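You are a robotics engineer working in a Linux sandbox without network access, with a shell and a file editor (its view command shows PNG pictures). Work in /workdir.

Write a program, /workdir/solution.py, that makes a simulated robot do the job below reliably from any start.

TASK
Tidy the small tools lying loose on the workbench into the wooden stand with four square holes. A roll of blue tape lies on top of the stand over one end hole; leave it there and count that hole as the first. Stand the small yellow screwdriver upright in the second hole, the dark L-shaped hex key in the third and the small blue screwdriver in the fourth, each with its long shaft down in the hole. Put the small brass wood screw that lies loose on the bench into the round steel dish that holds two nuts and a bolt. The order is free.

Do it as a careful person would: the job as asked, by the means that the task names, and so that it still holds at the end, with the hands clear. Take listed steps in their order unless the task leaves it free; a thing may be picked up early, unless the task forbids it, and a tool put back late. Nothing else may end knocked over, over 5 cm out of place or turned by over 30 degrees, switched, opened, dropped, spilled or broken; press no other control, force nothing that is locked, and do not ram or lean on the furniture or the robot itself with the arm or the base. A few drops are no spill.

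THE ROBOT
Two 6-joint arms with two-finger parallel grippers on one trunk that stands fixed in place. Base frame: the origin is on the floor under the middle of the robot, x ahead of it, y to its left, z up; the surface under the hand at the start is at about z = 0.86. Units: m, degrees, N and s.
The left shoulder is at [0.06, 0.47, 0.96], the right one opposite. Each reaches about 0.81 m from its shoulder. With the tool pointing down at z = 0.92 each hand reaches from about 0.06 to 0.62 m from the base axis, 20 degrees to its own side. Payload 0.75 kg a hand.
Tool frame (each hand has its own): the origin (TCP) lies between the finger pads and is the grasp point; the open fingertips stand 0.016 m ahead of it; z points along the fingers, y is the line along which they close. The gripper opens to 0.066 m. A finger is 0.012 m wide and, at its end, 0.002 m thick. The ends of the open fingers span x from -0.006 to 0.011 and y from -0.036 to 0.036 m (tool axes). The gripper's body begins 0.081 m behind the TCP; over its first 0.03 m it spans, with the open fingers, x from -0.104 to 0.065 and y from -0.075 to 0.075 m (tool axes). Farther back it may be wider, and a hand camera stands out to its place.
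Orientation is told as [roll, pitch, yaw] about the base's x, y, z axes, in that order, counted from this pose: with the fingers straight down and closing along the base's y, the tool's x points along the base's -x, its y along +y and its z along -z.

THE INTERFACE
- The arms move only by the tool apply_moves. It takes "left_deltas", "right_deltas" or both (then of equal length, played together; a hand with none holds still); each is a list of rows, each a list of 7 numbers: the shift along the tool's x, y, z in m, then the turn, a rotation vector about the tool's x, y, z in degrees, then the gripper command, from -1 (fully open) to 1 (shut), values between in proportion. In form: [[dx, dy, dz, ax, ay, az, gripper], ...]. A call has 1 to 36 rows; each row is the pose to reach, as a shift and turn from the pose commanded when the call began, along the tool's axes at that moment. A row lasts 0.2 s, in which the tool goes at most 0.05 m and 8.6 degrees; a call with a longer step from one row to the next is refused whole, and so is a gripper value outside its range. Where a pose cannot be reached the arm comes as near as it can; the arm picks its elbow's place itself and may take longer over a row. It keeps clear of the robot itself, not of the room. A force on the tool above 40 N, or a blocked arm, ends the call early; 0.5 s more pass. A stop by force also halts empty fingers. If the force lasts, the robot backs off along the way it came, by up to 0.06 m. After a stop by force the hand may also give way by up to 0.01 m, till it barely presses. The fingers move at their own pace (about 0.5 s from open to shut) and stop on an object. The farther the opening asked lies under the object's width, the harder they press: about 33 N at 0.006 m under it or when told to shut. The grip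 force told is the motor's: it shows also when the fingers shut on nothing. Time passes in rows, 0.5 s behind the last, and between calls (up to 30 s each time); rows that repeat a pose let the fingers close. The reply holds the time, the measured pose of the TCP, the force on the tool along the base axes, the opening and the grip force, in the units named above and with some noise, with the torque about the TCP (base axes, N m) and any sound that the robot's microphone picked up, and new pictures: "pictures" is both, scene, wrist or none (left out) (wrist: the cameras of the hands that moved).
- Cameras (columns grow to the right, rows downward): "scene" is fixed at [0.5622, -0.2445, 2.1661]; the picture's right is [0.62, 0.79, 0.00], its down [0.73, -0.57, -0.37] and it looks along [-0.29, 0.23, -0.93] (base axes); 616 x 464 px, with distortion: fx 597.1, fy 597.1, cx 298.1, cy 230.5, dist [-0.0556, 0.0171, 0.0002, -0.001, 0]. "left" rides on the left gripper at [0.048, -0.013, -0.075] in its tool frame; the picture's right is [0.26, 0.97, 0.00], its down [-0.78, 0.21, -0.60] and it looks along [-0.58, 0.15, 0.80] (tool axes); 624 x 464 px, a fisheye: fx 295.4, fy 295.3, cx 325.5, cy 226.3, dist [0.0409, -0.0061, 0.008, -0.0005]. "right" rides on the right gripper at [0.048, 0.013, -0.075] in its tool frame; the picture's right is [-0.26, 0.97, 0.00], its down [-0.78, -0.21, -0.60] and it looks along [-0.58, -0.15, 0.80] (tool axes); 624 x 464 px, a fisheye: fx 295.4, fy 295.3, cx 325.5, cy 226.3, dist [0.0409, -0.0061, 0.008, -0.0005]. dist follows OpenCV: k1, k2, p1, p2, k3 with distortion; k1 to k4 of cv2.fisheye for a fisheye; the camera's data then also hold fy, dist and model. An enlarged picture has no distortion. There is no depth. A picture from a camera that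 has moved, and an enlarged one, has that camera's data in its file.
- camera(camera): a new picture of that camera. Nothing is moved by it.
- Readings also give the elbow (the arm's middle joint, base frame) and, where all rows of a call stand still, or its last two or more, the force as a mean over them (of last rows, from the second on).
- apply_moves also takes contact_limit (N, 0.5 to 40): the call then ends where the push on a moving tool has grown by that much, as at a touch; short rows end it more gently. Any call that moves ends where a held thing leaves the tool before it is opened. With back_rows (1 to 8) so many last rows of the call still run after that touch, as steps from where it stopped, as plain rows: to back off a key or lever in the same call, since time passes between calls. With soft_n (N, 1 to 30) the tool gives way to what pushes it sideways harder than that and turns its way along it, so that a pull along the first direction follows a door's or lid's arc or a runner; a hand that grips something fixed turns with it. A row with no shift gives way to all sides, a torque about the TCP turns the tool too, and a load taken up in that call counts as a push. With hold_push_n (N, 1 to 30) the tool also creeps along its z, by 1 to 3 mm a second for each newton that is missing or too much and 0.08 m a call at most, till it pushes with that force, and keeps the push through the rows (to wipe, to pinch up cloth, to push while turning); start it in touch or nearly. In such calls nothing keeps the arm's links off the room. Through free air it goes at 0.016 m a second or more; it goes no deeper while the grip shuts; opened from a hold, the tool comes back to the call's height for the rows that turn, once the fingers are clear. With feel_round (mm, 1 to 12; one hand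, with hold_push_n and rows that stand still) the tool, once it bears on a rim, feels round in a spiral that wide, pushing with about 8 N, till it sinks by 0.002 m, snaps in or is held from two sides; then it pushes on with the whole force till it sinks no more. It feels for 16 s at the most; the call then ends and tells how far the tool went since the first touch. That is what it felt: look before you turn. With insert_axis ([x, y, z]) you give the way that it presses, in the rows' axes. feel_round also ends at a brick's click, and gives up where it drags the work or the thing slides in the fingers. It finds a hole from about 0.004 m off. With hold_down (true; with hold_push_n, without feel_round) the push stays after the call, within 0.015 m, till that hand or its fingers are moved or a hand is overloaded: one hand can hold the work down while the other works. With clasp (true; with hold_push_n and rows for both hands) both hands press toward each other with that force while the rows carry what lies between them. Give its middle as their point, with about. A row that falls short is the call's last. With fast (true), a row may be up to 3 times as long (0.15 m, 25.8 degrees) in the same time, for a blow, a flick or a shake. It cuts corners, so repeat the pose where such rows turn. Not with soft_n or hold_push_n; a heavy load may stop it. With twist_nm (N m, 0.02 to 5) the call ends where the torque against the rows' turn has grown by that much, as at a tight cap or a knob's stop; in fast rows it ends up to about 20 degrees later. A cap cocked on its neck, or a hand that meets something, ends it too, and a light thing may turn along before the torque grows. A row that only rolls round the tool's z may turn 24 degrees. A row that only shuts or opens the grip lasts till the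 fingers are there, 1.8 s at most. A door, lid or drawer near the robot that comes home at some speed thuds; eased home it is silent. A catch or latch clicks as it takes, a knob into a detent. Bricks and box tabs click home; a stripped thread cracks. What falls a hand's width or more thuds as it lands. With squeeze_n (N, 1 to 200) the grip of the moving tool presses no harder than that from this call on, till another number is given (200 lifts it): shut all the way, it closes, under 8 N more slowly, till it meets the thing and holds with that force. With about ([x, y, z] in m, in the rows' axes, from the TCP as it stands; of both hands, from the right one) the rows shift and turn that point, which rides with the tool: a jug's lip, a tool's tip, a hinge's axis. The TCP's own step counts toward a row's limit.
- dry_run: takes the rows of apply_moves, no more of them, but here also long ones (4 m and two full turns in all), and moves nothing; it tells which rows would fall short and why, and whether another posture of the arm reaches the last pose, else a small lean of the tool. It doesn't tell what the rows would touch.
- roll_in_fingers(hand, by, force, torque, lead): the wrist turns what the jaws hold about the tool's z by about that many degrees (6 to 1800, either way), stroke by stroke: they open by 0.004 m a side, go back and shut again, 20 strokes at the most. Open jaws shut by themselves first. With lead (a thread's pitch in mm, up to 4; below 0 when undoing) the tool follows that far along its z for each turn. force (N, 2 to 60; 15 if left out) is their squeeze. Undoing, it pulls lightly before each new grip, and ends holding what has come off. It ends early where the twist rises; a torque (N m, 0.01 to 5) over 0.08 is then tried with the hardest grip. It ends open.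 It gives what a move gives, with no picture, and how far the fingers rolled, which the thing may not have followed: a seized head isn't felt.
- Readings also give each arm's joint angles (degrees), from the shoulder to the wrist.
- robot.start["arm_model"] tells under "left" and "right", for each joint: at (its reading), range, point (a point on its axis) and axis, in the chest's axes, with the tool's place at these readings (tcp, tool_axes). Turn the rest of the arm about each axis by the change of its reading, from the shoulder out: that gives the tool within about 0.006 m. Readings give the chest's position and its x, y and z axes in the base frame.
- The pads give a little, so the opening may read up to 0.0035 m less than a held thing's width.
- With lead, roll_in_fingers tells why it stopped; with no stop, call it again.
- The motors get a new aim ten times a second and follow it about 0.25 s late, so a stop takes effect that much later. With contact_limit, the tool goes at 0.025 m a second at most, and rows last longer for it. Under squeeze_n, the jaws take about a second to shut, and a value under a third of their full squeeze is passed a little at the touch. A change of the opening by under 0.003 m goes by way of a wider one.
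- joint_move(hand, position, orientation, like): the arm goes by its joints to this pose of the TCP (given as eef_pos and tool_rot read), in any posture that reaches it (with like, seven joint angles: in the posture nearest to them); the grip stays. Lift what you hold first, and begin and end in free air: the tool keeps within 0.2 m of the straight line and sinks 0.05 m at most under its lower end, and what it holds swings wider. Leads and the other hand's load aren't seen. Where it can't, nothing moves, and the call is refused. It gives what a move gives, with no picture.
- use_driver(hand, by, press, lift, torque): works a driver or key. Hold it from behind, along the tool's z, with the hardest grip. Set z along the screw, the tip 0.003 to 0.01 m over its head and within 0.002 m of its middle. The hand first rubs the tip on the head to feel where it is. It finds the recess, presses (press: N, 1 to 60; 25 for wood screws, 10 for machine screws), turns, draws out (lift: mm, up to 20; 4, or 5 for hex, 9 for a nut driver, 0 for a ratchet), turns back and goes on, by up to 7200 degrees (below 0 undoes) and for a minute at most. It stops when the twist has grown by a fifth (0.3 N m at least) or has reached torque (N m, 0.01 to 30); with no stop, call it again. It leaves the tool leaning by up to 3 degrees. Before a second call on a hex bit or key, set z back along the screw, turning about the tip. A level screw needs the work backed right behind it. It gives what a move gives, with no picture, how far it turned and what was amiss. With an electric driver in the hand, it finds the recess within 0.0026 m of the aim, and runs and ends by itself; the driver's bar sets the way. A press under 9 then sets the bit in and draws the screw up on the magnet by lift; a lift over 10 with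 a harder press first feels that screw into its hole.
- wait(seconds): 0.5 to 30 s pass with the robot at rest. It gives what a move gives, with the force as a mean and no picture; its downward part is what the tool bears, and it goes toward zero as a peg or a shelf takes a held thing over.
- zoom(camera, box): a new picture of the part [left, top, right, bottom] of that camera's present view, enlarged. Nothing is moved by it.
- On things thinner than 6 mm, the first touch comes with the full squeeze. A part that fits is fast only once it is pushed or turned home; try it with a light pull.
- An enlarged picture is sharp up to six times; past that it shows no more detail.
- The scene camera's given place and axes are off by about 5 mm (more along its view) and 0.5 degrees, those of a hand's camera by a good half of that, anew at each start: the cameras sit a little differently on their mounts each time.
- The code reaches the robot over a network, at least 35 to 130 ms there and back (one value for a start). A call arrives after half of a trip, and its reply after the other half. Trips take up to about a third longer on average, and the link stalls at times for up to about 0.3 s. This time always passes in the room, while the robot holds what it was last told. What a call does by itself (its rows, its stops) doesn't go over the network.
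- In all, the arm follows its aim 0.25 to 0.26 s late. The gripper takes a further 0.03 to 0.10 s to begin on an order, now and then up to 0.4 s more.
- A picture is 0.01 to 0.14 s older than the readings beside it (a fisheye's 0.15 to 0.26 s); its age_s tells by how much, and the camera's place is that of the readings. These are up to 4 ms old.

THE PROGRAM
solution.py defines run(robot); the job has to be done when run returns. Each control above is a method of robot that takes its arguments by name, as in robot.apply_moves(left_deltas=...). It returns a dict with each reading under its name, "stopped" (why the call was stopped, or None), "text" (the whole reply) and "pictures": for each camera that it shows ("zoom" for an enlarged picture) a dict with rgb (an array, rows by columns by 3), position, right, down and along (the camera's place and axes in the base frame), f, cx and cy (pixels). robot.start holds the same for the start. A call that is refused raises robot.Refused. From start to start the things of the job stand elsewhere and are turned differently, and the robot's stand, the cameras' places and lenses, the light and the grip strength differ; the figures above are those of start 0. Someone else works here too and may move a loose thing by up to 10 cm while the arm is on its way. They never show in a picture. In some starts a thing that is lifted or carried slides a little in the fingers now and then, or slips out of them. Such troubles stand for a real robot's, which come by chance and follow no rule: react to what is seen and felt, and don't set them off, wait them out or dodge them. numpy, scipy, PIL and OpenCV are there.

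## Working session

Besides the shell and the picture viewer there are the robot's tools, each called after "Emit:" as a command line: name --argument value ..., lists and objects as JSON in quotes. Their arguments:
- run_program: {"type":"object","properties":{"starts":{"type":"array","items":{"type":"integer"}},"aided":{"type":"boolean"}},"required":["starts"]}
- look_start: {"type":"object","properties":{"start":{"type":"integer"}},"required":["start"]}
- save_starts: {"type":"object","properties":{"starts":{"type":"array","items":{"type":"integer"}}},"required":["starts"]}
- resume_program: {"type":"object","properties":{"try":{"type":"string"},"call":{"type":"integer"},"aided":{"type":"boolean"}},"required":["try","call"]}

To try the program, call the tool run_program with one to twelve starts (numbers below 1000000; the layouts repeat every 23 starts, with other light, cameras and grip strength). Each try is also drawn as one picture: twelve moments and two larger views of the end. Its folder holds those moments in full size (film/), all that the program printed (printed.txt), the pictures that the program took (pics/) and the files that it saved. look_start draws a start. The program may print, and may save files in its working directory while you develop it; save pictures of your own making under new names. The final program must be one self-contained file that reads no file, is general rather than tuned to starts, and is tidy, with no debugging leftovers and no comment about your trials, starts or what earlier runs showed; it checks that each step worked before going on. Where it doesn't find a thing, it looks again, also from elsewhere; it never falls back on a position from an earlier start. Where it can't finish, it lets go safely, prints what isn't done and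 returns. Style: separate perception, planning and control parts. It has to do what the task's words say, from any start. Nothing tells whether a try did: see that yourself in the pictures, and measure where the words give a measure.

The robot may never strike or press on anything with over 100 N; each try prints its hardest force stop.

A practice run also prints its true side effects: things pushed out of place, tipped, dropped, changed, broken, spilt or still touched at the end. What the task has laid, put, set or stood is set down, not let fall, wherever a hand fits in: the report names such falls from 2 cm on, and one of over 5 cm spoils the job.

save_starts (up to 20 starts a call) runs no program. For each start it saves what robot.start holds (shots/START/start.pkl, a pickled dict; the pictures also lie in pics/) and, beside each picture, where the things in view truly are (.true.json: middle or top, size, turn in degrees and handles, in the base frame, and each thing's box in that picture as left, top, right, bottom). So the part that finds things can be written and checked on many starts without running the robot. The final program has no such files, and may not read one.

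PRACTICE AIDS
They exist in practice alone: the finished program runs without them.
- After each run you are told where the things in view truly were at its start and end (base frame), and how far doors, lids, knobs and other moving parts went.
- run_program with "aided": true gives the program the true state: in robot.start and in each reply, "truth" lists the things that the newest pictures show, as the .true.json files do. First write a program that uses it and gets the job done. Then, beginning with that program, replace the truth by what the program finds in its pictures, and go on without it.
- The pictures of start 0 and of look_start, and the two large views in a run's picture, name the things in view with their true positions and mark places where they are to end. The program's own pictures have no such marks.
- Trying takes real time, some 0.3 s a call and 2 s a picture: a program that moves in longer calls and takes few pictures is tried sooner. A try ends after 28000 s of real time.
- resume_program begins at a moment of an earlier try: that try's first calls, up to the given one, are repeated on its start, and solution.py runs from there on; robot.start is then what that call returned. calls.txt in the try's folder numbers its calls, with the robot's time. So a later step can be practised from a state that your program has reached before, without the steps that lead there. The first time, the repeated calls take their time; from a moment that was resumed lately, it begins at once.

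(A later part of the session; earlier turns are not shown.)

```bash
cd /workdir && ls && wc -l src/*.py && cat build.py && cat src/g_job.py
```

```text
build.py
dev
exp1.py
mont.py
pics
runs
shots
solution.py
src
start0
tr.py
  234 src/a_geometry.py
  200 src/b_calibration.py
  515 src/c_detection.py
  331 src/e_planning.py
  231 src/f_control.py
  372 src/g_job.py
 1883 total
import sys,glob,re
mode=sys.argv[1] if len(sys.argv)>1 else 'dev'
s=''.join(open(f).read() for f in sorted(glob.glob('/workdir/src/*.py')))
if mode=='final':
    s=''.join(l for l in s.splitlines(True) if not l.strip().startswith('dbg('))
    assert 'dbg' not in s
    open('/workdir/solution.py','w').write(s)
else:
    s+='''
np.set_printoptions(precision=3,suppress=True,linewidth=200)
def dbg(*a): print('  .',*[round(float(x),4) if isinstance(x,(float,np.floating)) else x for x in a],flush=True)
'''
    open('/workdir/dev/lib.py','w').write(s)
    if mode=='lib': sys.exit()
    if mode!='dev': s+=open(mode).read()
    s+='''
import pickle,time as _t
def _slim(o): return {k:v for k,v in o.items() if k!='pictures'}
class Rec:
    def __init__(s,r): s.r=r;s.start=r.start;s.Refused=r.Refused;s.f=open('log.pkl','wb');pickle.dump(('start',{},r.start),s.f);s.n=0
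    def __getattr__(s,name):
        def call(**k):
            s.n+=1
            try:o=getattr(s.r,name)(**k)
            except s.r.Refused as e:
                dbg('REFUSED',name,e);pickle.dump((name,k,str(e)),s.f);s.f.flush();raise
            pickle.dump((name,k,_slim(o)),s.f);s.f.flush()
            return o
        return call
_run=run
def run(robot):
    global dbg,print
    r=Rec(robot);f=open('dbg.txt','w');views=[];shot=Rig.shot;import builtins;P=builtins.print
    def dbg(*a): P('[%d]'%r.n,*[round(float(x),4) if isinstance(x,(float,np.floating)) else x for x in a],file=f,flush=True)
    def print(*a): dbg('PRINT',*a);P(*a)
    def keep(self,c,p):
        o=shot(self,c,p);views.append((r.n,*o));return o
    Rig.shot=keep
    try: _run(r)
    finally:
        dbg('cpu',_t.process_time())
        pickle.dump([(n,c,{**v.__dict__,'rgb':cv2.imencode('.png',v.rgb)[1],'hidden':cv2.imencode('.png',v.hidden)[1]},j) for n,c,v,j in views],open('views.pkl','wb'))
'''
    open('/workdir/solution.py','w').write(s)


# ======================================================================================
# The job
# ======================================================================================

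# Poses of the left hand as x, y, z, yaw, pitch and roll; the right hand takes their mirror images.
LOOKING_POSES = ((0.3, 0.17, 1.08, 0, 20, 0), (0.42, 0.17, 1.06, 0, 0, -10), (0.46, 0.2, 1.08, -50, 20, 0),
                 (0.46, 0.24, 1.07, 40, 10, -15), (0.4, 0.25, 1.12, 0, 35, 0), (0.36, 0.3, 1.04, -30, 30, 15),
                 (0.52, 0.32, 1.06, -90, 10, 0), (0.5, 0.3, 1.1, -15, 15, 20), (0.3, 0.36, 1.1, -40, 20, -15),
                 (0.3, 0.26, 1.04, 20, 0, 0))
PARKING_POSE = (0.22, 0.68, 1.16, 50, 10, 0)
TRIES_PER_THING, TRIES_IN_A_ROW = 12, 4


def mirrored(hand, values):
    x, y, z, yaw, pitch, roll = values
    return pose(attitude(SIDE[hand] * yaw, pitch, SIDE[hand] * roll), [x, SIDE[hand] * y, z])


class Job:
    """The steps of the job, each checked before the next."""

    def __init__(self, robot):
        self.rig = Rig(robot)
        self.planner = Planner(self.rig.calibration)
        self.scene = None
        self.grasp = None
        self.taken = {}  # where each thing lay when it was last picked up

    # Moving

    def route(self, hand, tool):
        goal = self.rig.calibration.chains[hand].solve(tool)
        if goal is None:
            return None
        load = self.grasp.load() if self.grasp is not None and self.grasp.hand == hand else None
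        other = self.planner.body(OTHER[hand], self.rig.joints(OTHER[hand]), FULL_OPENING)
        opening = max(self.rig.opening(hand), self.rig.arms[hand].opening)
        return self.planner.route(hand, self.rig.joints(hand), goal, opening, other=other, load=load)

    def go(self, hand, *tools):
        """Takes a hand to the first of the poses to which there is a free route."""
        route = first_found(self.route(hand, tool) for tool in tools)
        if route is None:
            raise Mishap("no free route was found")
        self.rig.travel({hand: route})

    def rise(self, hand, height):
        self.rig.travel(self.rig.straight(hand, shifted(self.rig.tool(hand), height * UP)), 0.012)

    def withdraw(self, hand):
        for tool in withdrawal(self.rig.tool(hand)):
            self.rig.travel(self.rig.straight(hand, tool), 0.012)

    def park(self):
        for hand in sorted(SIDE, key=lambda hand: -SIDE[hand] * self.rig.tool(hand)[1, 3]):
            if gap(self.rig.tool(hand), mirrored(hand, PARKING_POSE))[0] > 0.06:
                self.go(hand, mirrored(hand, PARKING_POSE))

    # Looking

    def overview(self):
        """Enlarged views of the whole bench from the scene camera."""
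        return [view for x in (0.31, 0.56) for y in (-0.45, -0.21, 0.03, 0.27, 0.51)
                for view in self.rig.zoom("scene", np.array([x, y, BENCH_Z]), np.array([0.14, 0.135, 0]))]

    def get_to_know(self):
        """Looks at the bench from many sides, calibrates the arms and cameras on that and maps the scene."""
        rig = self.rig
        shots = [rig.shot(hand, rig.reply["pictures"][hand]) for hand in SIDE]
        for rise in (0, 0.03):
            for values in (*LOOKING_POSES, PARKING_POSE):
                rig.travel({hand: [rig.arms[hand].chain.solve(shifted(mirrored(hand, values), rise * UP))]
                            for hand in SIDE})
                if values != PARKING_POSE:
                    shots += [(hand, rig.look(hand), rig.joints(hand)) for hand in SIDE]
            overview = self.overview()
            if rig.calibration.fit(shots + [("scene", view, None) for view in overview]):
                break
        views = [view for _, view, _ in shots]
        stand, dish, edge = [first_found(map(find, [overview, *zip(views)]))
                             for find in (find_stand, find_dish, find_bench_edge)]
        if stand is None or edge is None:
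            raise Mishap("the stand or the bench's edge was not found")
        self.scene = Scene(stand, dish, edge)
        self.scene.lying = find_lying(overview, KINDS, edge, self.scene.decoys)
        self.scene.clutter = Clutter(views + overview, rig.calibration.landmarks, edge, self.is_known)
        self.planner = Planner(rig.calibration, self.scene)

    def is_known(self, spots):
        points = spots.reshape(-1, 3)
        known = fixture_distance(self.scene, points) < 0.012
        for kind, frame in self.scene.lying.items():
            known |= cdist(points, place(frame, spheres_of(kind)[0])).min(1) < kind.radius + 0.012
        return known.reshape(spots.shape[:-1])

    def survey(self):
        """Looks anew, with the arms out of the way, what is in its place and where the rest lies."""
        self.park()
        scene, overview = self.scene, self.overview()
        scene.dish = first_found([find_dish(overview), scene.dish])
        score, stand = refit_stand(overview, scene.stand, 0.012)
        dbg("restand", score, (stand - scene.stand)[:3, 3] * 1000)
        scene.stand = stand if score > 0.3 else first_found([find_stand(overview), scene.stand])
        shown = {kind for kind in self.taken if self.shows_in_place(kind)}
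        scene.lying = find_lying(overview, set(KINDS) - shown, scene.edge, scene.decoys)
        scene.stowed = shown | (scene.stowed - set(scene.lying))

    def close_up(self, kind):
        """An enlarged view of the place where a thing belongs."""
        if kind is SCREW:
            return self.rig.zoom("scene", self.scene.dish, np.array([0.08, 0.08, 0.03]))
        return self.rig.zoom("scene", hole_middle(self.scene.stand, HOLE_NUMBERS[kind]), np.full(3, 0.06))

    def shows_in_place(self, kind):
        views = self.close_up(kind)
        return is_in_dish(views, self.scene.dish) if kind is SCREW else is_in_hole(views, self.scene.stand, kind)

    def search_with_hands(self, kind):
        """Looks for a thing that the scene camera does not show through the hands' cameras."""
        for hand in SIDE:
            self.rig.arms[hand].opening = FULL_OPENING
            for values in LOOKING_POSES:
                self.go(hand, shifted(mirrored(hand, values), 0.04 * UP))
                self.scene.lying.update(find_lying([self.rig.look(hand)], [kind], self.scene.edge, dict(self.scene.decoys)))
                if kind in self.scene.lying:
                    return self.park()
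            self.park()
        raise Mishap(f"the {kind.name} is nowhere to be seen")

    def sight(self, grasp, frame, aside):
        """The thing's frame, moved by up to so far aside to where the camera of the hand over it sees it."""
        score, seen = refit([self.rig.look(grasp.hand)], grasp.kind, frame, (0.006, aside), 3)
        offset = place(inverse(frame), place(seen, [grasp.grip, 0, 0]))
        dbg("sight", score, offset * 1000 - [grasp.grip * 1000, 0, 0], np.degrees(wrap(bearing(seen) - bearing(frame))))
        if score < 0.25:
            raise Mishap(f"the {grasp.kind.name} is not where it was seen")
        return shifted(frame, offset[1] * frame[:3, 1])

    def measure_hold(self):
        """Lets the free hand's camera see how the thing sits in the fingers; tells how far its tip was off, or None."""
        grasp, tool = self.grasp, self.rig.tool(self.grasp.hand)
        frame, tip = tool @ grasp.held, [grasp.kind.length, 0, 0]
        half = np.array([0.04, 0.04, grasp.kind.length / 2 + 0.02])
        seen = first_found(refit_held(view, grasp.kind, frame, grasp.grip)
                           for view in self.rig.zoom(OTHER[grasp.hand], middle_of(grasp.kind, frame), half))
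        if seen is None:
            return None
        grasp.held = inverse(tool) @ seen
        dbg("held", 1000 * (place(seen, tip) - place(frame, tip)))
        return np.linalg.norm(place(seen, tip) - place(frame, tip))

    def watch(self, holder_tools, target):
        """Takes the free hand to where its camera shows the held thing."""
        hand = OTHER[self.grasp.hand]
        self.rig.arms[hand].opening = FULL_OPENING
        lookouts = self.planner.lookouts(hand, self.grasp.hand, holder_tools, target)
        for first in range(0, len(lookouts), 2)[:3]:
            self.go(hand, *lookouts[first:])
            self.check_hold()
            if self.measure_hold() is not None:
                return
        raise Mishap(f"the {self.grasp.kind.name} does not show in the fingers")

    # Handling

    def holds(self, grasp):
        width = 2 * grasp.kind.radius if grasp.kind.handle else grasp.kind.shaft_width
        return max(width - 0.011, 0.0005) < self.rig.opening(grasp.hand) < width + 0.005

    def check_hold(self):
        if not self.holds(self.grasp):
            raise Mishap(f"the {self.grasp.kind.name} slipped out of the fingers")

    def pick(self, grasp):
        rig, hand, kind = self.rig, grasp.hand, grasp.kind
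        frame = self.scene.lying[kind]
        rig.arms[hand].opening = grasp.opening
        self.go(hand, shifted(grasp.tool(frame), HOVER * UP))
        for height, aside in ((HOVER, 0.008), (0.014, 0.002)):
            rig.settle(hand, shifted(grasp.tool(frame), height * UP))
            frame = self.sight(grasp, frame, aside)
        rig.settle(hand, shifted(grasp.tool(frame), 0.012 * UP))
        rig.lower(hand, grasp.tool(frame), 0.003 if kind.handle else 0.007)
        if kind.handle:
            rig.come_off(hand)
        dbg("down", (rig.tool(hand) - grasp.tool(frame))[:3, 3] * 1000, rig.reply[hand + "_contact_force"])
        rig.grip(hand, 0.0)
        dbg("gripped", rig.opening(hand), (rig.tool(hand) - grasp.tool(frame))[:3, 3] * 1000)
        if not self.holds(grasp):
            raise Mishap(f"the fingers missed the {kind.name}")
        self.grasp, self.taken[kind] = grasp, self.scene.lying.pop(kind)
        self.rise(hand, LIFT)
        self.check_hold()

    def release(self, opening):
        hand, self.grasp = self.grasp.hand, None
        self.rig.grip(hand, min(self.rig.opening(hand) + 0.007, opening - 0.004))
        self.rig.grip(hand, opening)

    def lay(self, spot, opening):
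        """Sets the held thing down level at a spot and lifts the hand off."""
        hand, tool = self.grasp.hand, self.grasp.tool(spot)
        self.go(hand, shifted(tool, LIFT * UP))
        for height in (0.04, 0.014):
            self.rig.settle(hand, shifted(tool, height * UP), 0.003)
            self.check_hold()
        self.rig.lower(hand, shifted(tool, 0.001 * UP))
        self.release(opening)
        self.rise(hand, LIFT)

    def sweep(self, hand, tool, shift):
        """Pushes a lying thing along the bench with shut fingers."""
        rig = self.rig
        rig.arms[hand].opening = 0.0
        self.go(hand, shifted(tool, -HOVER * tool[:3, 2]))
        for back in (HOVER, 0.015):
            rig.settle(hand, shifted(tool, -back * tool[:3, 2]))
        rig.lower(hand, tool, 0.007)
        start = rig.tool(hand)
        for share in (0.33, 0.67, 1.0):
            rig.travel(rig.straight(hand, shifted(start, share * shift)), 0.004)
            dbg("swept", (rig.tool(hand) - start)[:3, 3] * 1000, rig.reply[hand + "_contact_force"])
        self.rise(hand, HOVER)

    def stand_up(self, heavy_side):
        """Brings the held tool over its hole, sets it straight under the other hand's eye and lowers it in.

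        A tool that is heavier on one side is stood near the wall on that side, so that it cannot lean far.
        """
        rig, grasp = self.rig, self.grasp
        hand, kind = grasp.hand, grasp.kind
        mouth = hole_middle(self.scene.stand, HOLE_NUMBERS[kind])
        azimuth = self.planned(self.planner.insertion(grasp))

        def tool_at(height):
            return grasp.tool(upright(kind, mouth + height * UP, azimuth))

        self.go(hand, tool_at(ENTRY + 0.01))
        self.watch([tool_at(ENTRY), tool_at(-0.04)], mouth + 0.06 * UP)
        for _ in range(4):
            askew = gap(rig.tool(hand), tool_at(ENTRY))[1] > 4
            if askew:
                azimuth = self.planned(self.planner.insertion(grasp))
            rig.settle(hand, tool_at(ENTRY if askew else 0.012))
            self.check_hold()
            if (self.measure_hold() or 0) < 0.003 and not askew:
                break
        for height in (0.012, -0.02):
            rig.settle(hand, tool_at(height), 0.002, 0.01)
        nook = upright(kind, mouth, azimuth)[:3, :3] @ [0, 0.008 * heavy_side, -0.005 * abs(heavy_side)]
        for aside in nook + 0.0045 * np.array([(0, 0, 0), (0, 0, 0), (0, 1, 0), (0, -1, 0), (1, 0, 0), (-1, 0, 0)]):
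            if kind.handle:
                self.measure_hold()
            depth = deepest(grasp, mouth, azimuth)
            rig.settle(hand, shifted(tool_at(0.018 - depth), aside), 0.002, 0.01)
            rig.lower(hand, shifted(tool_at(-depth), aside))
            dbg("in", depth, (rig.tool(hand) - tool_at(-depth))[:3, 3] * 1000, rig.reply[hand + "_contact_force"])
            if not kind.handle or not self.holds(grasp) or rig.miss(hand, tool_at(-depth))[1] < 0.004:
                break
        self.release(release_opening(kind))
        self.withdraw(hand)

    @staticmethod
    def planned(result):
        """What the planner found, without its cost."""
        if result is None:
            raise Mishap("no way to go on is in reach")
        return result[1]

    def put_away(self, kind):
        """Takes a thing to its place, or at least to a spot from where that can be done."""
        if kind is SCREW and self.scene.dish is None:
            raise Mishap("the dish was not found")
        if kind not in self.scene.lying:
            self.search_with_hands(kind)
        frame, planner = self.scene.lying[kind], self.planner
        if grasp := planner.stowing_grasp(kind, frame):
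            dbg("grasp", kind.name, grasp.hand, grasp.cost, grasp.held[:3, 0], grasp.opening)
            if kind is SCREW:
                contents = dish_contents(self.close_up(kind), self.scene.dish)
                self.pick(grasp)
                self.lay(self.planned(planner.dish_spot(grasp, frame, contents)), 0.016)
            else:
                heavy_side = 0 if kind.handle else leg_side(self.rig.zoom("scene", frame[:3, 3], np.full(3, 0.05)), frame)
                self.pick(grasp)
                self.stand_up(heavy_side)
            self.scene.stowed.add(kind)
        elif restaging := planner.restaging(kind, frame):
            grasp, spot = restaging
            dbg("restage", kind.name, grasp.hand, grasp.cost, middle_of(kind, spot), np.degrees(bearing(spot)))
            self.pick(grasp)
            self.lay(spot, grasp.opening)
        elif sweep := planner.sweep(kind, frame):
            dbg("sweep", kind.name, sweep[0], sweep[1][:3, 2], sweep[2])
            self.sweep(*sweep)
        else:
            raise Mishap(f"no hand can get at the {kind.name}")

    def put_back(self):
        """Lays the held thing where it was taken from."""
        grasp = self.grasp
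        tip = place(self.rig.tool(grasp.hand) @ grasp.held, [[grasp.kind.length, 0, 0]])
        if fixture_distance(self.scene, tip)[0] < 0.01:
            self.rise(grasp.hand, STAND_TOP + ENTRY - tip[0, 2])
        self.lay(self.taken[grasp.kind], grasp.opening)

    def let_go(self):
        """Lowers the held thing as far as there is room under it and releases it."""
        rig, hand = self.rig, self.grasp.hand
        for _ in range(8):
            room = self.planner.clearance(hand, rig.joints(hand), rig.opening(hand), self.grasp.load())
            if room < 0.005 or not attempt(rig.nudge, hand, -0.8 * room):
                break
        self.release(self.grasp.opening)

    def recover(self):
        """After a mishap: sets down what is still held and takes the hands clear of things."""
        rig = self.rig
        for step in (self.put_back, self.put_back, self.let_go):
            if self.grasp is not None and self.holds(self.grasp):
                attempt(step)
        self.grasp = None
        for hand in SIDE:
            if rig.arms[hand].opening == 0:
                rig.grip(hand, min(rig.opening(hand) + 0.008, FULL_OPENING))
            if self.planner.clearance(hand, rig.joints(hand), rig.opening(hand)) < 0.025:
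                self.withdraw(hand)

    def persist(self, step):
        """Runs a step, after a mishap again; tells whether it went well in the end."""
        for _ in range(3):
            if attempt(step):
                return True
            attempt(self.recover)
        return False

    def tidy_up(self):
        """Works on the things in turn until all are in their places or have had their tries."""
        tries, informed = dict.fromkeys(KINDS, 0), self.persist(self.get_to_know)
        while informed and (waiting := [kind for kind in self.undone() if tries[kind] < TRIES_PER_THING]):
            kind = min(waiting, key=lambda kind: tries[kind] // TRIES_IN_A_ROW)
            tries[kind] += 1
            if not attempt(self.put_away, kind):
                attempt(self.recover)
            informed = self.persist(self.survey)

    def undone(self):
        return [kind for kind in KINDS if self.scene is None or kind not in self.scene.stowed]


def first_found(results):
    return next((result for result in results if result is not None), None)


def attempt(step, *arguments):
    """Runs a step and tells whether it went well. Pictures or poses that cannot be worked with count as a mishap."""
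    try:
        step(*arguments)
    except (Mishap, ValueError, IndexError, cv2.error) as mishap:
        dbg("TRACE", __import__("traceback").format_exc()) if not isinstance(mishap, Mishap) else 0
        print(f"Mishap: {mishap}.")
        return False
    return True


def run(robot):
    job = Job(robot)
    job.tidy_up()
    names = ", ".join(kind.name for kind in job.undone())
    print(f"Not put away: {names}." if names else "Everything is put away.")
```

```bash
cd /workdir && cat src/a_geometry.py src/f_control.py
```

```text
"""Stand two screwdrivers and a hex key in the tool stand and put the brass screw in the dish.

Parts: geometry, perception, planning, control and the job itself. Lengths are in metres.
"""
import itertools
from dataclasses import dataclass, field
from functools import lru_cache

import cv2
import numpy as np
from scipy import ndimage, sparse
from scipy.spatial import KDTree
from scipy.spatial.distance import cdist
from scipy.spatial.transform import Rotation

# ======================================================================================
# Geometry
# ======================================================================================

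BENCH_Z = 0.86
UP = np.array([0.0, 0.0, 1.0])
FINGERS_DOWN = np.diag([-1.0, 1.0, -1.0])
SIDE = {"left": 1.0, "right": -1.0}
OTHER = {"left": "right", "right": "left"}


def unit(v):
    v = np.asarray(v, float)
    return v / np.maximum(np.linalg.norm(v, axis=-1, keepdims=True), 1e-12)


def heading(angle):
    return np.array([np.cos(angle), np.sin(angle), 0.0])


def wrap(angle):
    return (angle + np.pi) % (2 * np.pi) - np.pi


def turn(vector):
    """Rotation matrix of a rotation vector in radians."""
    return cv2.Rodrigues(np.asarray(vector, float).reshape(3, 1))[0]


def turn_of(matrix):
    return Rotation.from_matrix(matrix).as_rotvec()


def pose(rotation, position):
    out = np.eye(4)
    out[:3, :3], out[:3, 3] = rotation, position
    return out


def inverse(frame):
    return pose(frame[:3, :3].T, -frame[:3, :3].T @ frame[:3, 3])


def shifted(frame, shift):
    return pose(frame[:3, :3], frame[:3, 3] + shift)


def place(frame, points):
    return np.asarray(points, float) @ frame[:3, :3].T + frame[:3, 3]


def blend(a, b, share):
    rotation = a[:3, :3] @ turn(share * turn_of(a[:3, :3].T @ b[:3, :3]))
    return pose(rotation, a[:3, 3] + share * (b[:3, 3] - a[:3, 3]))


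def gap(a, b):
    """Distance and angle in degrees between two poses."""
    angle = np.linalg.norm(turn_of(a[:3, :3].T @ b[:3, :3]))
    return np.linalg.norm(a[:3, 3] - b[:3, 3]), np.degrees(angle)


def read_pose(reply, hand):
    rotation = Rotation.from_euler("xyz", reply[hand + "_tool_rot"], degrees=True).as_matrix()
    return pose(rotation @ FINGERS_DOWN, reply[hand + "_eef_pos"])


def read_joints(reply, hand):
    return np.radians(np.delete(reply[hand + "_joint angles"], 2))


def nearest_rotation(matrix):
    u, _, vt = np.linalg.svd(np.asarray(matrix, float))
    return u @ vt


class View:
    """A picture with its lens and the pose of its camera."""

    def __init__(self, picture):
        self.rgb = np.ascontiguousarray(picture["rgb"], np.uint8)
        self.hidden = np.zeros(self.rgb.shape[:2], np.uint8)
        self.focal = np.array([picture["f"], picture.get("fy", picture["f"])], float)
        self.middle = np.array([picture["cx"], picture["cy"]], float)
        self.model = picture.get("model")
        self.dist = np.asarray(picture.get("dist", np.zeros(5)), float)
        axes = np.column_stack([picture["right"], picture["down"], picture["along"]])
        self.frame = self.given = pose(nearest_rotation(axes), picture["position"])

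    def hide(self, points):
        """Marks the part of the picture that a convex body covers."""
        local = place(inverse(self.frame), points)
        pixels = np.clip(self.pixels(local[local[:, 2] > 0.005]), -1e4, 1e4)
        if len(pixels) > 2:
            cv2.fillConvexPoly(self.hidden, cv2.convexHull(np.int32(pixels)), 1)

    def pixels(self, local):
        """Pixels of points given in the camera's own frame."""
        x, y, z = local[..., 0], local[..., 1], local[..., 2]
        k = self.dist
        if self.model == "fisheye":
            radius = np.maximum(np.hypot(x, y), 1e-9)
            angle = np.arctan2(radius, z)
            a2 = angle * angle
            scale = angle * (1 + a2 * (k[0] + a2 * (k[1] + a2 * (k[2] + a2 * k[3])))) / radius
            u, v = x * scale, y * scale
        else:
            z = np.maximum(z, 1e-4)
            x, y = x / z, y / z
            r2 = x * x + y * y
            scale = 1 + r2 * (k[0] + r2 * (k[1] + r2 * k[4]))
            u = x * scale + 2 * k[2] * x * y + k[3] * (r2 + 2 * x * x)
            v = y * scale + k[2] * (r2 + 2 * y * y) + 2 * k[3] * x * y
        return np.stack([u, v], -1) * self.focal + self.middle

    def project(self, points):
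        return self.pixels(place(inverse(self.frame), points))

    def local_rays(self, pixels):
        points = ((np.asarray(pixels, float) - self.middle) / self.focal).reshape(-1, 1, 2)
        if self.model == "fisheye":
            flat = cv2.fisheye.undistortPoints(points, np.eye(3), self.dist)
        else:
            flat = cv2.undistortPoints(points, np.eye(3), self.dist)
        return unit(np.column_stack([flat.reshape(-1, 2), np.ones(len(flat))]))

    def rays(self, pixels):
        return self.local_rays(pixels) @ self.frame[:3, :3].T

    def on_level(self, pixels, height):
        rays, eye = self.rays(pixels), self.frame[:3, 3]
        return eye + rays * ((height - eye[2]) / rays[:, 2])[:, None]

    def shows(self, pixels, margin=1):
        rows, columns = self.rgb.shape[:2]
        u, v = pixels[..., 0], pixels[..., 1]
        inside = (u >= margin) & (u <= columns - 1 - margin) & (v >= margin) & (v <= rows - 1 - margin)
        if self.model == "fisheye":
            inside &= np.linalg.norm((pixels - self.middle) / self.focal, axis=-1) < 1.12
        inside[inside] = self.hidden[v[inside].astype(int), u[inside].astype(int)] == 0
        return inside


def angle_about(axis, a, b):
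    """The turn about an axis that takes direction a toward direction b."""
    return np.arctan2(np.linalg.det([axis, a, b]), a @ b - (a @ axis) * (b @ axis))


class Chain:
    """Kinematics of one arm from the robot's model, with offsets of its joints and a shift of its foot."""

    def __init__(self, start, hand, offsets=0.0, shift=0.0):
        model = start["arm_model"][hand]
        chest = pose(np.array(start["chest axes"], float).T, np.add(start["chest position"], shift))
        self.limits = np.radians(np.delete(model["range"], 2, axis=0))
        self.points = place(chest, np.delete(model["point"], 2, axis=0))
        self.axes = unit(np.delete(model["axis"], 2, axis=0) @ chest[:3, :3].T)
        self.tool = chest @ pose(nearest_rotation(np.array(model["tool_axes"]).T), model["tcp"])
        self.tool, self.points, self.axes = self.forward(offsets - np.radians(np.delete(model["at"], 2)))
        ahead = np.cross(self.axes[1], UP)
        self.ahead = ahead * np.sign(ahead[0])
        self.wrist_axes = nearest_rotation(np.column_stack([*self.axes[3:5], np.cross(*self.axes[3:5])]))

    def forward(self, joints):
        """The tool's pose, and a point on each joint's axis with that axis."""
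        rotation, shift = np.eye(3), np.zeros(3)
        points, axes = np.empty((6, 3)), np.empty((6, 3))
        for i, angle in enumerate(joints):
            points[i], axes[i] = rotation @ self.points[i] + shift, rotation @ self.axes[i]
            rotation = rotation @ turn(self.axes[i] * angle)
            shift = points[i] - rotation @ self.points[i]
        return pose(rotation, shift) @ self.tool, points, axes

    def solve(self, goal):
        """The joint angles that reach a pose with the elbow up and the wrist bent forward, or None."""
        axes, (shoulder, elbow, wrist) = self.axes, self.points[[1, 2, 4]]
        upper, lower = elbow - shoulder, wrist - elbow
        reach = place(goal @ inverse(self.tool), wrist) - shoulder
        bend = (reach @ reach - upper @ upper - lower @ lower) / (2 * np.linalg.norm(upper) * np.linalg.norm(lower))
        if abs(bend) >= 1:
            return None
        first = angle_about(axes[0], self.ahead, reach)
        third = np.arccos(bend) - angle_about(axes[2], upper, lower)
        swivel, fold = turn(axes[0] * first), turn(axes[2] * third)
        second = angle_about(axes[1], upper + fold @ lower, swivel.T @ reach)
        rest = (swivel @ turn(axes[1] * second) @ fold).T @ goal[:3, :3] @ self.tool[:3, :3].T
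        rest = self.wrist_axes.T @ rest @ self.wrist_axes
        lead = angle_about(axes[4], axes[3] * np.sign(axes[3] @ axes[5]), axes[5])
        rest = rest @ turn([0, lead, 0])
        return np.array([first, second, third, np.arctan2(rest[1, 0], -rest[2, 0]),
                         np.arccos(np.clip(rest[0, 0], -1, 1)) - lead,
                         np.arctan2(rest[0, 1], rest[0, 2]) * np.sign(axes[3] @ axes[5])])


def solid(sections, spacing):
    """Points that fill a body given by its cross sections (z, from x, to x, from y, to y)."""
    def spread(low, high):
        return np.linspace(low, high, int(np.max(np.abs(np.subtract(high, low))) / spacing) + 2)

    return np.array([(x, y, z) for one, other in zip(sections, sections[1:]) for z, x0, x1, y0, y1 in spread(one, other)
                     for x in spread(x0, x1) for y in spread(y0, y1)])


FULL_OPENING = 0.066
FINGER = solid([(0.016, -0.002, 0.01, 0, 0.003), (-0.048, -0.03, 0.03, 0, 0.029), (-0.075, -0.025, 0.025, 0, 0.029)],
               0.012)
PALM = np.vstack([solid([(front, *section), (back, *section)], 0.02) for front, back, *section in (
    (-0.083, -0.102, -0.025, 0.022, -0.073, 0.073), (-0.1, -0.135, -0.06, 0.045, -0.02, 0.02),
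    (-0.096, -0.137, -0.107, -0.06, -0.02, 0.02), (-0.075, -0.1, 0.035, 0.063, -0.03, 0.03))])


def fingers(opening):
    """The points of either finger in the tool's frame."""
    return [(FINGER + [0, opening / 2, 0]) * [1, side, 1] for side in (-1, 1)]


def attitude(yaw, pitch, roll):
    """The tool's axes when it is turned by so many degrees from fingers down; pitch raises them forward."""
    return Rotation.from_euler("xyz", [roll, -pitch, yaw], degrees=True).as_matrix() @ FINGERS_DOWN


# ======================================================================================
# Control
# ======================================================================================

FRICTION_PLAY = np.radians([0.3, 1.5, 0.65, 0.25, 0.4, 0.3])


class Mishap(Exception):
    """A step did not work as it was meant to."""


def eased(count):
    """Shares of a way, one a row, that start and end slowly."""
    steps = np.minimum(np.minimum(np.arange(1, count + 1), np.arange(count, 0, -1)) - 0.5, 2.5)
    return np.cumsum(steps) / steps.sum()


class Arm:
    """What one arm was last told, and by how much its soft joints trail behind that."""

    def __init__(self, chain, command):
        self.chain, self.command, self.opening = chain, command, FULL_OPENING
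        self.sag = np.radians([0, -0.6, 0, 0, -0.15, 0])

    def joints_at(self, tool, near):
        joints = self.chain.solve(tool)
        return joints if joints is not None and np.abs(joints - near).max() < 0.3 else near

    def commands(self, route, step):
        """Poses to command, a row each, so that the joints pass through the route, which starts where they are."""
        knots = np.concatenate([[0], np.cumsum(np.abs(np.diff(route, axis=0)).max(1) + 1e-6)])
        fine = np.column_stack([np.interp(np.linspace(0, knots[-1], 60), knots, angles) for angles in route.T])
        tools = [self.chain.forward(joints)[0] for joints in fine]
        efforts = [max(np.divide(gap(a, b), (step, 6.0))) + 1e-9 for a, b in zip(tools, tools[1:])]
        spent = np.concatenate([[0], np.cumsum(efforts)])
        shares = eased(int(spent[-1]) + (4 if spent[-1] > 1 else 2)) * spent[-1]
        rows = np.column_stack([np.interp(shares, spent, angles) for angles in fine.T])
        lead, commands = self.joints_at(self.command, route[0]) - route[0], []
        for before, joints in zip([route[0], *rows], rows):
            way = joints - before
            lead += np.clip(self.sag + np.sign(way) * FRICTION_PLAY / 2 - lead, -8 * np.abs(way), 8 * np.abs(way))
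            commands.append(self.chain.forward(joints + lead)[0])
        return commands

    def learn(self, before, goal, after):
        """Notes how the joints that moved have come to rest."""
        way = np.sign(goal - before)
        moved = (after - before) * way > np.radians(0.15)
        sag = self.joints_at(self.command, after) - after - way * FRICTION_PLAY / 2
        self.sag = np.where(moved, np.clip(sag, -0.05, 0.05), self.sag + 0.5 * np.clip(goal - after, -0.005, 0.005))

    def bridged(self, commands):
        """The commands with rows put in where a step would be too long."""
        out = [self.command]
        for goal in commands:
            count = int(max(np.divide(gap(out[-1], goal), (0.048, 7.2)))) + 1
            out += [blend(out[-1], goal, (i + 1) / count) for i in range(count)]
        return out[1:]

    def row(self, goal):
        step = inverse(self.command) @ goal
        grip = 1 - 2 * self.opening / FULL_OPENING
        return [float(value) for value in (*step[:3, 3], *np.degrees(turn_of(step[:3, :3])), grip)]

    def stop_at(self, now, commands):
        """After a stop the command lies on the rows' way, about as far along as the tool got."""
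        way = [self.command] + commands
        along = [blend(a, b, share) for a, b in zip(way, way[1:]) for share in np.linspace(0, 1, 11)]
        nearest = min(along, key=lambda goal: np.hypot(*np.divide(gap(now, goal), (0.001, 1))))
        self.command = nearest if np.all(np.less(gap(now, nearest), (0.02, 4))) else now


class Rig:
    """The robot, moved and read in true poses."""

    def __init__(self, robot):
        self.robot, self.reply = robot, robot.start
        self.calibration = Calibration(robot.start)
        self.arms = {hand: Arm(self.calibration.read_chains[hand], read_pose(robot.start, hand)) for hand in SIDE}

    def joints(self, hand):
        return self.arms[hand].joints_at(read_pose(self.reply, hand), read_joints(self.reply, hand))

    def tool(self, hand):
        return self.calibration.chains[hand].forward(self.joints(hand))[0]

    def opening(self, hand):
        return self.reply[hand + "_opening"]

    def shot(self, camera, picture):
        """A picture that was just taken, as (camera, view, joints)."""
        joints = None if camera == "scene" else self.joints(camera)
        view = View(picture)
        view.frame = self.calibration.camera_frame(camera, view.given, joints)
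        for hand in SIDE:
            for finger in fingers(self.opening(hand)):
                grown = (finger[:, None] + 0.0015 * np.vstack([np.eye(3), -np.eye(3)])).reshape(-1, 3)
                view.hide(place(self.tool(hand), grown))
        return camera, view, joints

    def look(self, camera):
        return self.shot(camera, self.robot.camera(camera=camera)["pictures"][camera])[1]

    def zoom(self, camera, middle, half):
        """A list with an enlarged view of a box in the room, which is empty if the camera does not show that."""
        whole = View(self.robot.start["pictures"][camera])
        whole.frame = (self.calibration.camera_frame(camera, whole.given, None) if camera == "scene"
                       else self.tool(camera) @ self.calibration.mount(camera))
        pixels = whole.project(middle + half * np.array(list(itertools.product((-1, 1), repeat=3))))
        size = np.array(whole.rgb.shape[1::-1])
        low, high = np.clip(pixels.min(0), 0, size), np.clip(pixels.max(0) + 1, 0, size)
        if (high - low).min() < 16:
            return []
        try:
            reply = self.robot.zoom(camera=camera, box=[int(value) for value in (*low, *high)])
        except self.robot.Refused:
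            return []
        return [self.shot(camera, reply["pictures"]["zoom"])[1]]

    def play(self, tracks, **options):
        """Plays the commanded poses of one hand or both; tells whether all were played."""
        tracks = {hand: self.arms[hand].bridged(track) for hand, track in tracks.items()}
        length = max(len(track) for track in tracks.values())
        tracks = {hand: track + track[-1:] * (length - len(track)) for hand, track in tracks.items()}
        done = 0
        while done < length:
            count = min(36, length - done)
            for hand, track in tracks.items():
                angles = [gap(self.arms[hand].command, goal)[1] for goal in track[done:done + count]]
                count = next((i for i, angle in enumerate(angles) if angle > 110), count)
            parts = {hand: track[done:done + count] for hand, track in tracks.items()}
            rows = {hand + "_deltas": [self.arms[hand].row(goal) for goal in part] for hand, part in parts.items()}
            try:
                self.reply = self.robot.apply_moves(**rows, **options)
            except self.robot.Refused as refusal:
                raise Mishap(f"a move was refused: {refusal}") from refusal
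            stopped = self.reply["stopped"] or "out of reach" in self.reply["text"]
            for hand, part in parts.items():
                if "is now the measured one" in self.reply["text"]:
                    self.arms[hand].command = read_pose(self.reply, hand)
                elif stopped:
                    self.arms[hand].stop_at(read_pose(self.reply, hand), part)
                else:
                    self.arms[hand].command = part[-1]
            if stopped:
                dbg("STOP", [l for l in self.reply["text"].split("\n") if not l.startswith(("left_", "right_", "time_s", "chest", "left joints", "right joints"))])
                return False
            done += count
        return True

    def follow(self, routes, step=0.03, **options):
        """Takes the arms through lists of joint angles and lets them come to rest; tells whether nothing stopped them."""
        routes = {hand: np.array([self.joints(hand), *route]) for hand, route in routes.items()}
        tracks = {hand: self.arms[hand].commands(route, step) for hand, route in routes.items()}
        return self.play({hand: track + track[-1:] * 2 for hand, track in tracks.items()}, **options)

    def travel(self, routes, step=0.03):
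        """Follows routes through free air."""
        before = {hand: [self.joints(hand), *route] for hand, route in routes.items()}
        if not self.follow(routes, step):
            raise Mishap(f"a move was stopped: {self.reply['stopped'] or 'out of reach'}")
        for hand, route in before.items():
            last = route[0]
            for joints in route[:-1]:
                last = np.where(np.abs(joints - route[-1]) > np.radians(0.3), joints, last)
            self.arms[hand].learn(last, route[-1], self.joints(hand))

    def straight(self, hand, goal):
        """The joint angles along the straight line to a pose."""
        start, chain = self.tool(hand), self.calibration.chains[hand]
        route = [chain.solve(blend(start, goal, share)) for share in np.linspace(0, 1, 7)[1:]]
        if any(joints is None for joints in route) or np.abs(np.diff([self.joints(hand), *route], axis=0)).max() > 0.8:
            raise Mishap("a pose is out of reach")
        return {hand: [np.clip(joints, *(chain.limits + [0.01, -0.01]).T) for joints in route]}

    def miss(self, hand, goal):
        """How far a hand is beside a pose and above it."""
        x, y, z = (self.tool(hand) - goal)[:3, 3]
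        return np.hypot(x, y), z

    def settle(self, hand, goal, tolerance=0.0015, step=0.015):
        """Goes straight to a pose in free air and corrects what the joints fall short, most of all sideways."""
        for _ in range(4):
            beside, above = self.miss(hand, goal)
            if beside < tolerance and abs(above) < 0.004 and gap(self.tool(hand), goal)[1] < 0.8:
                break
            self.travel(self.straight(hand, goal), step)
            dbg("settle", hand, (self.tool(hand) - goal)[:3, 3] * 1000, gap(self.tool(hand), goal)[1], np.degrees(self.arms[hand].sag).round(2))

    def support(self, hand):
        """The upward force on a hand, with the friction of its joints."""
        return (self.reply.get(hand + "_mean force") or self.reply[hand + "_contact_force"])[2]

    def nudge(self, hand, rise):
        """Raises or lowers a hand's command by a little."""
        if not self.play({hand: [shifted(self.arms[hand].command, rise * UP)] * 4}):
            raise Mishap(f"a move was stopped: {self.reply['stopped'] or 'out of reach'}")

    def lower(self, hand, goal, beyond=0.0):
        """Sinks to a pose and in small steps so far beyond it. Where it meets something it stays, without pressing."""
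        self.travel(self.straight(hand, shifted(goal, 0.006 * UP)), 0.005)
        above, pressing = self.miss(hand, goal)[1], np.clip(self.support(hand), 5.0, 7.0) + 3.0
        for _ in range(12):
            if above + beyond < 0.0008:
                break
            self.nudge(hand, -np.clip(above, 0.0012, 0.002))
            sunk, above = above - self.miss(hand, goal)[1], self.miss(hand, goal)[1]
            dbg("lower", round(above * 1000, 1), self.support(hand))
            if sunk < 0.0005 and self.support(hand) > pressing:
                break
        for _ in range(4):
            if self.support(hand) > pressing - 0.5:
                self.nudge(hand, 0.0015)

    def come_off(self, hand):
        """Raises a hand till it is just clear of what it touched."""
        touching = self.tool(hand)
        for _ in range(12):
            if self.miss(hand, touching)[1] < 0.0005:
                self.nudge(hand, 0.003 if self.support(hand) > 0 else 0.0015)
                dbg("off", round(self.miss(hand, touching)[1] * 1000, 1), self.support(hand))

    def grip(self, hand, opening):
        """Sets the fingers' opening; 0 grips. Fingers that a force halts are eased and go on."""
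        self.arms[hand].opening = opening
        for rise in (0.0, 0.002, 0.004):
            if self.play({hand: [shifted(self.arms[hand].command, rise * UP)] * 4}):
                return
        raise Mishap("the fingers are blocked")
```

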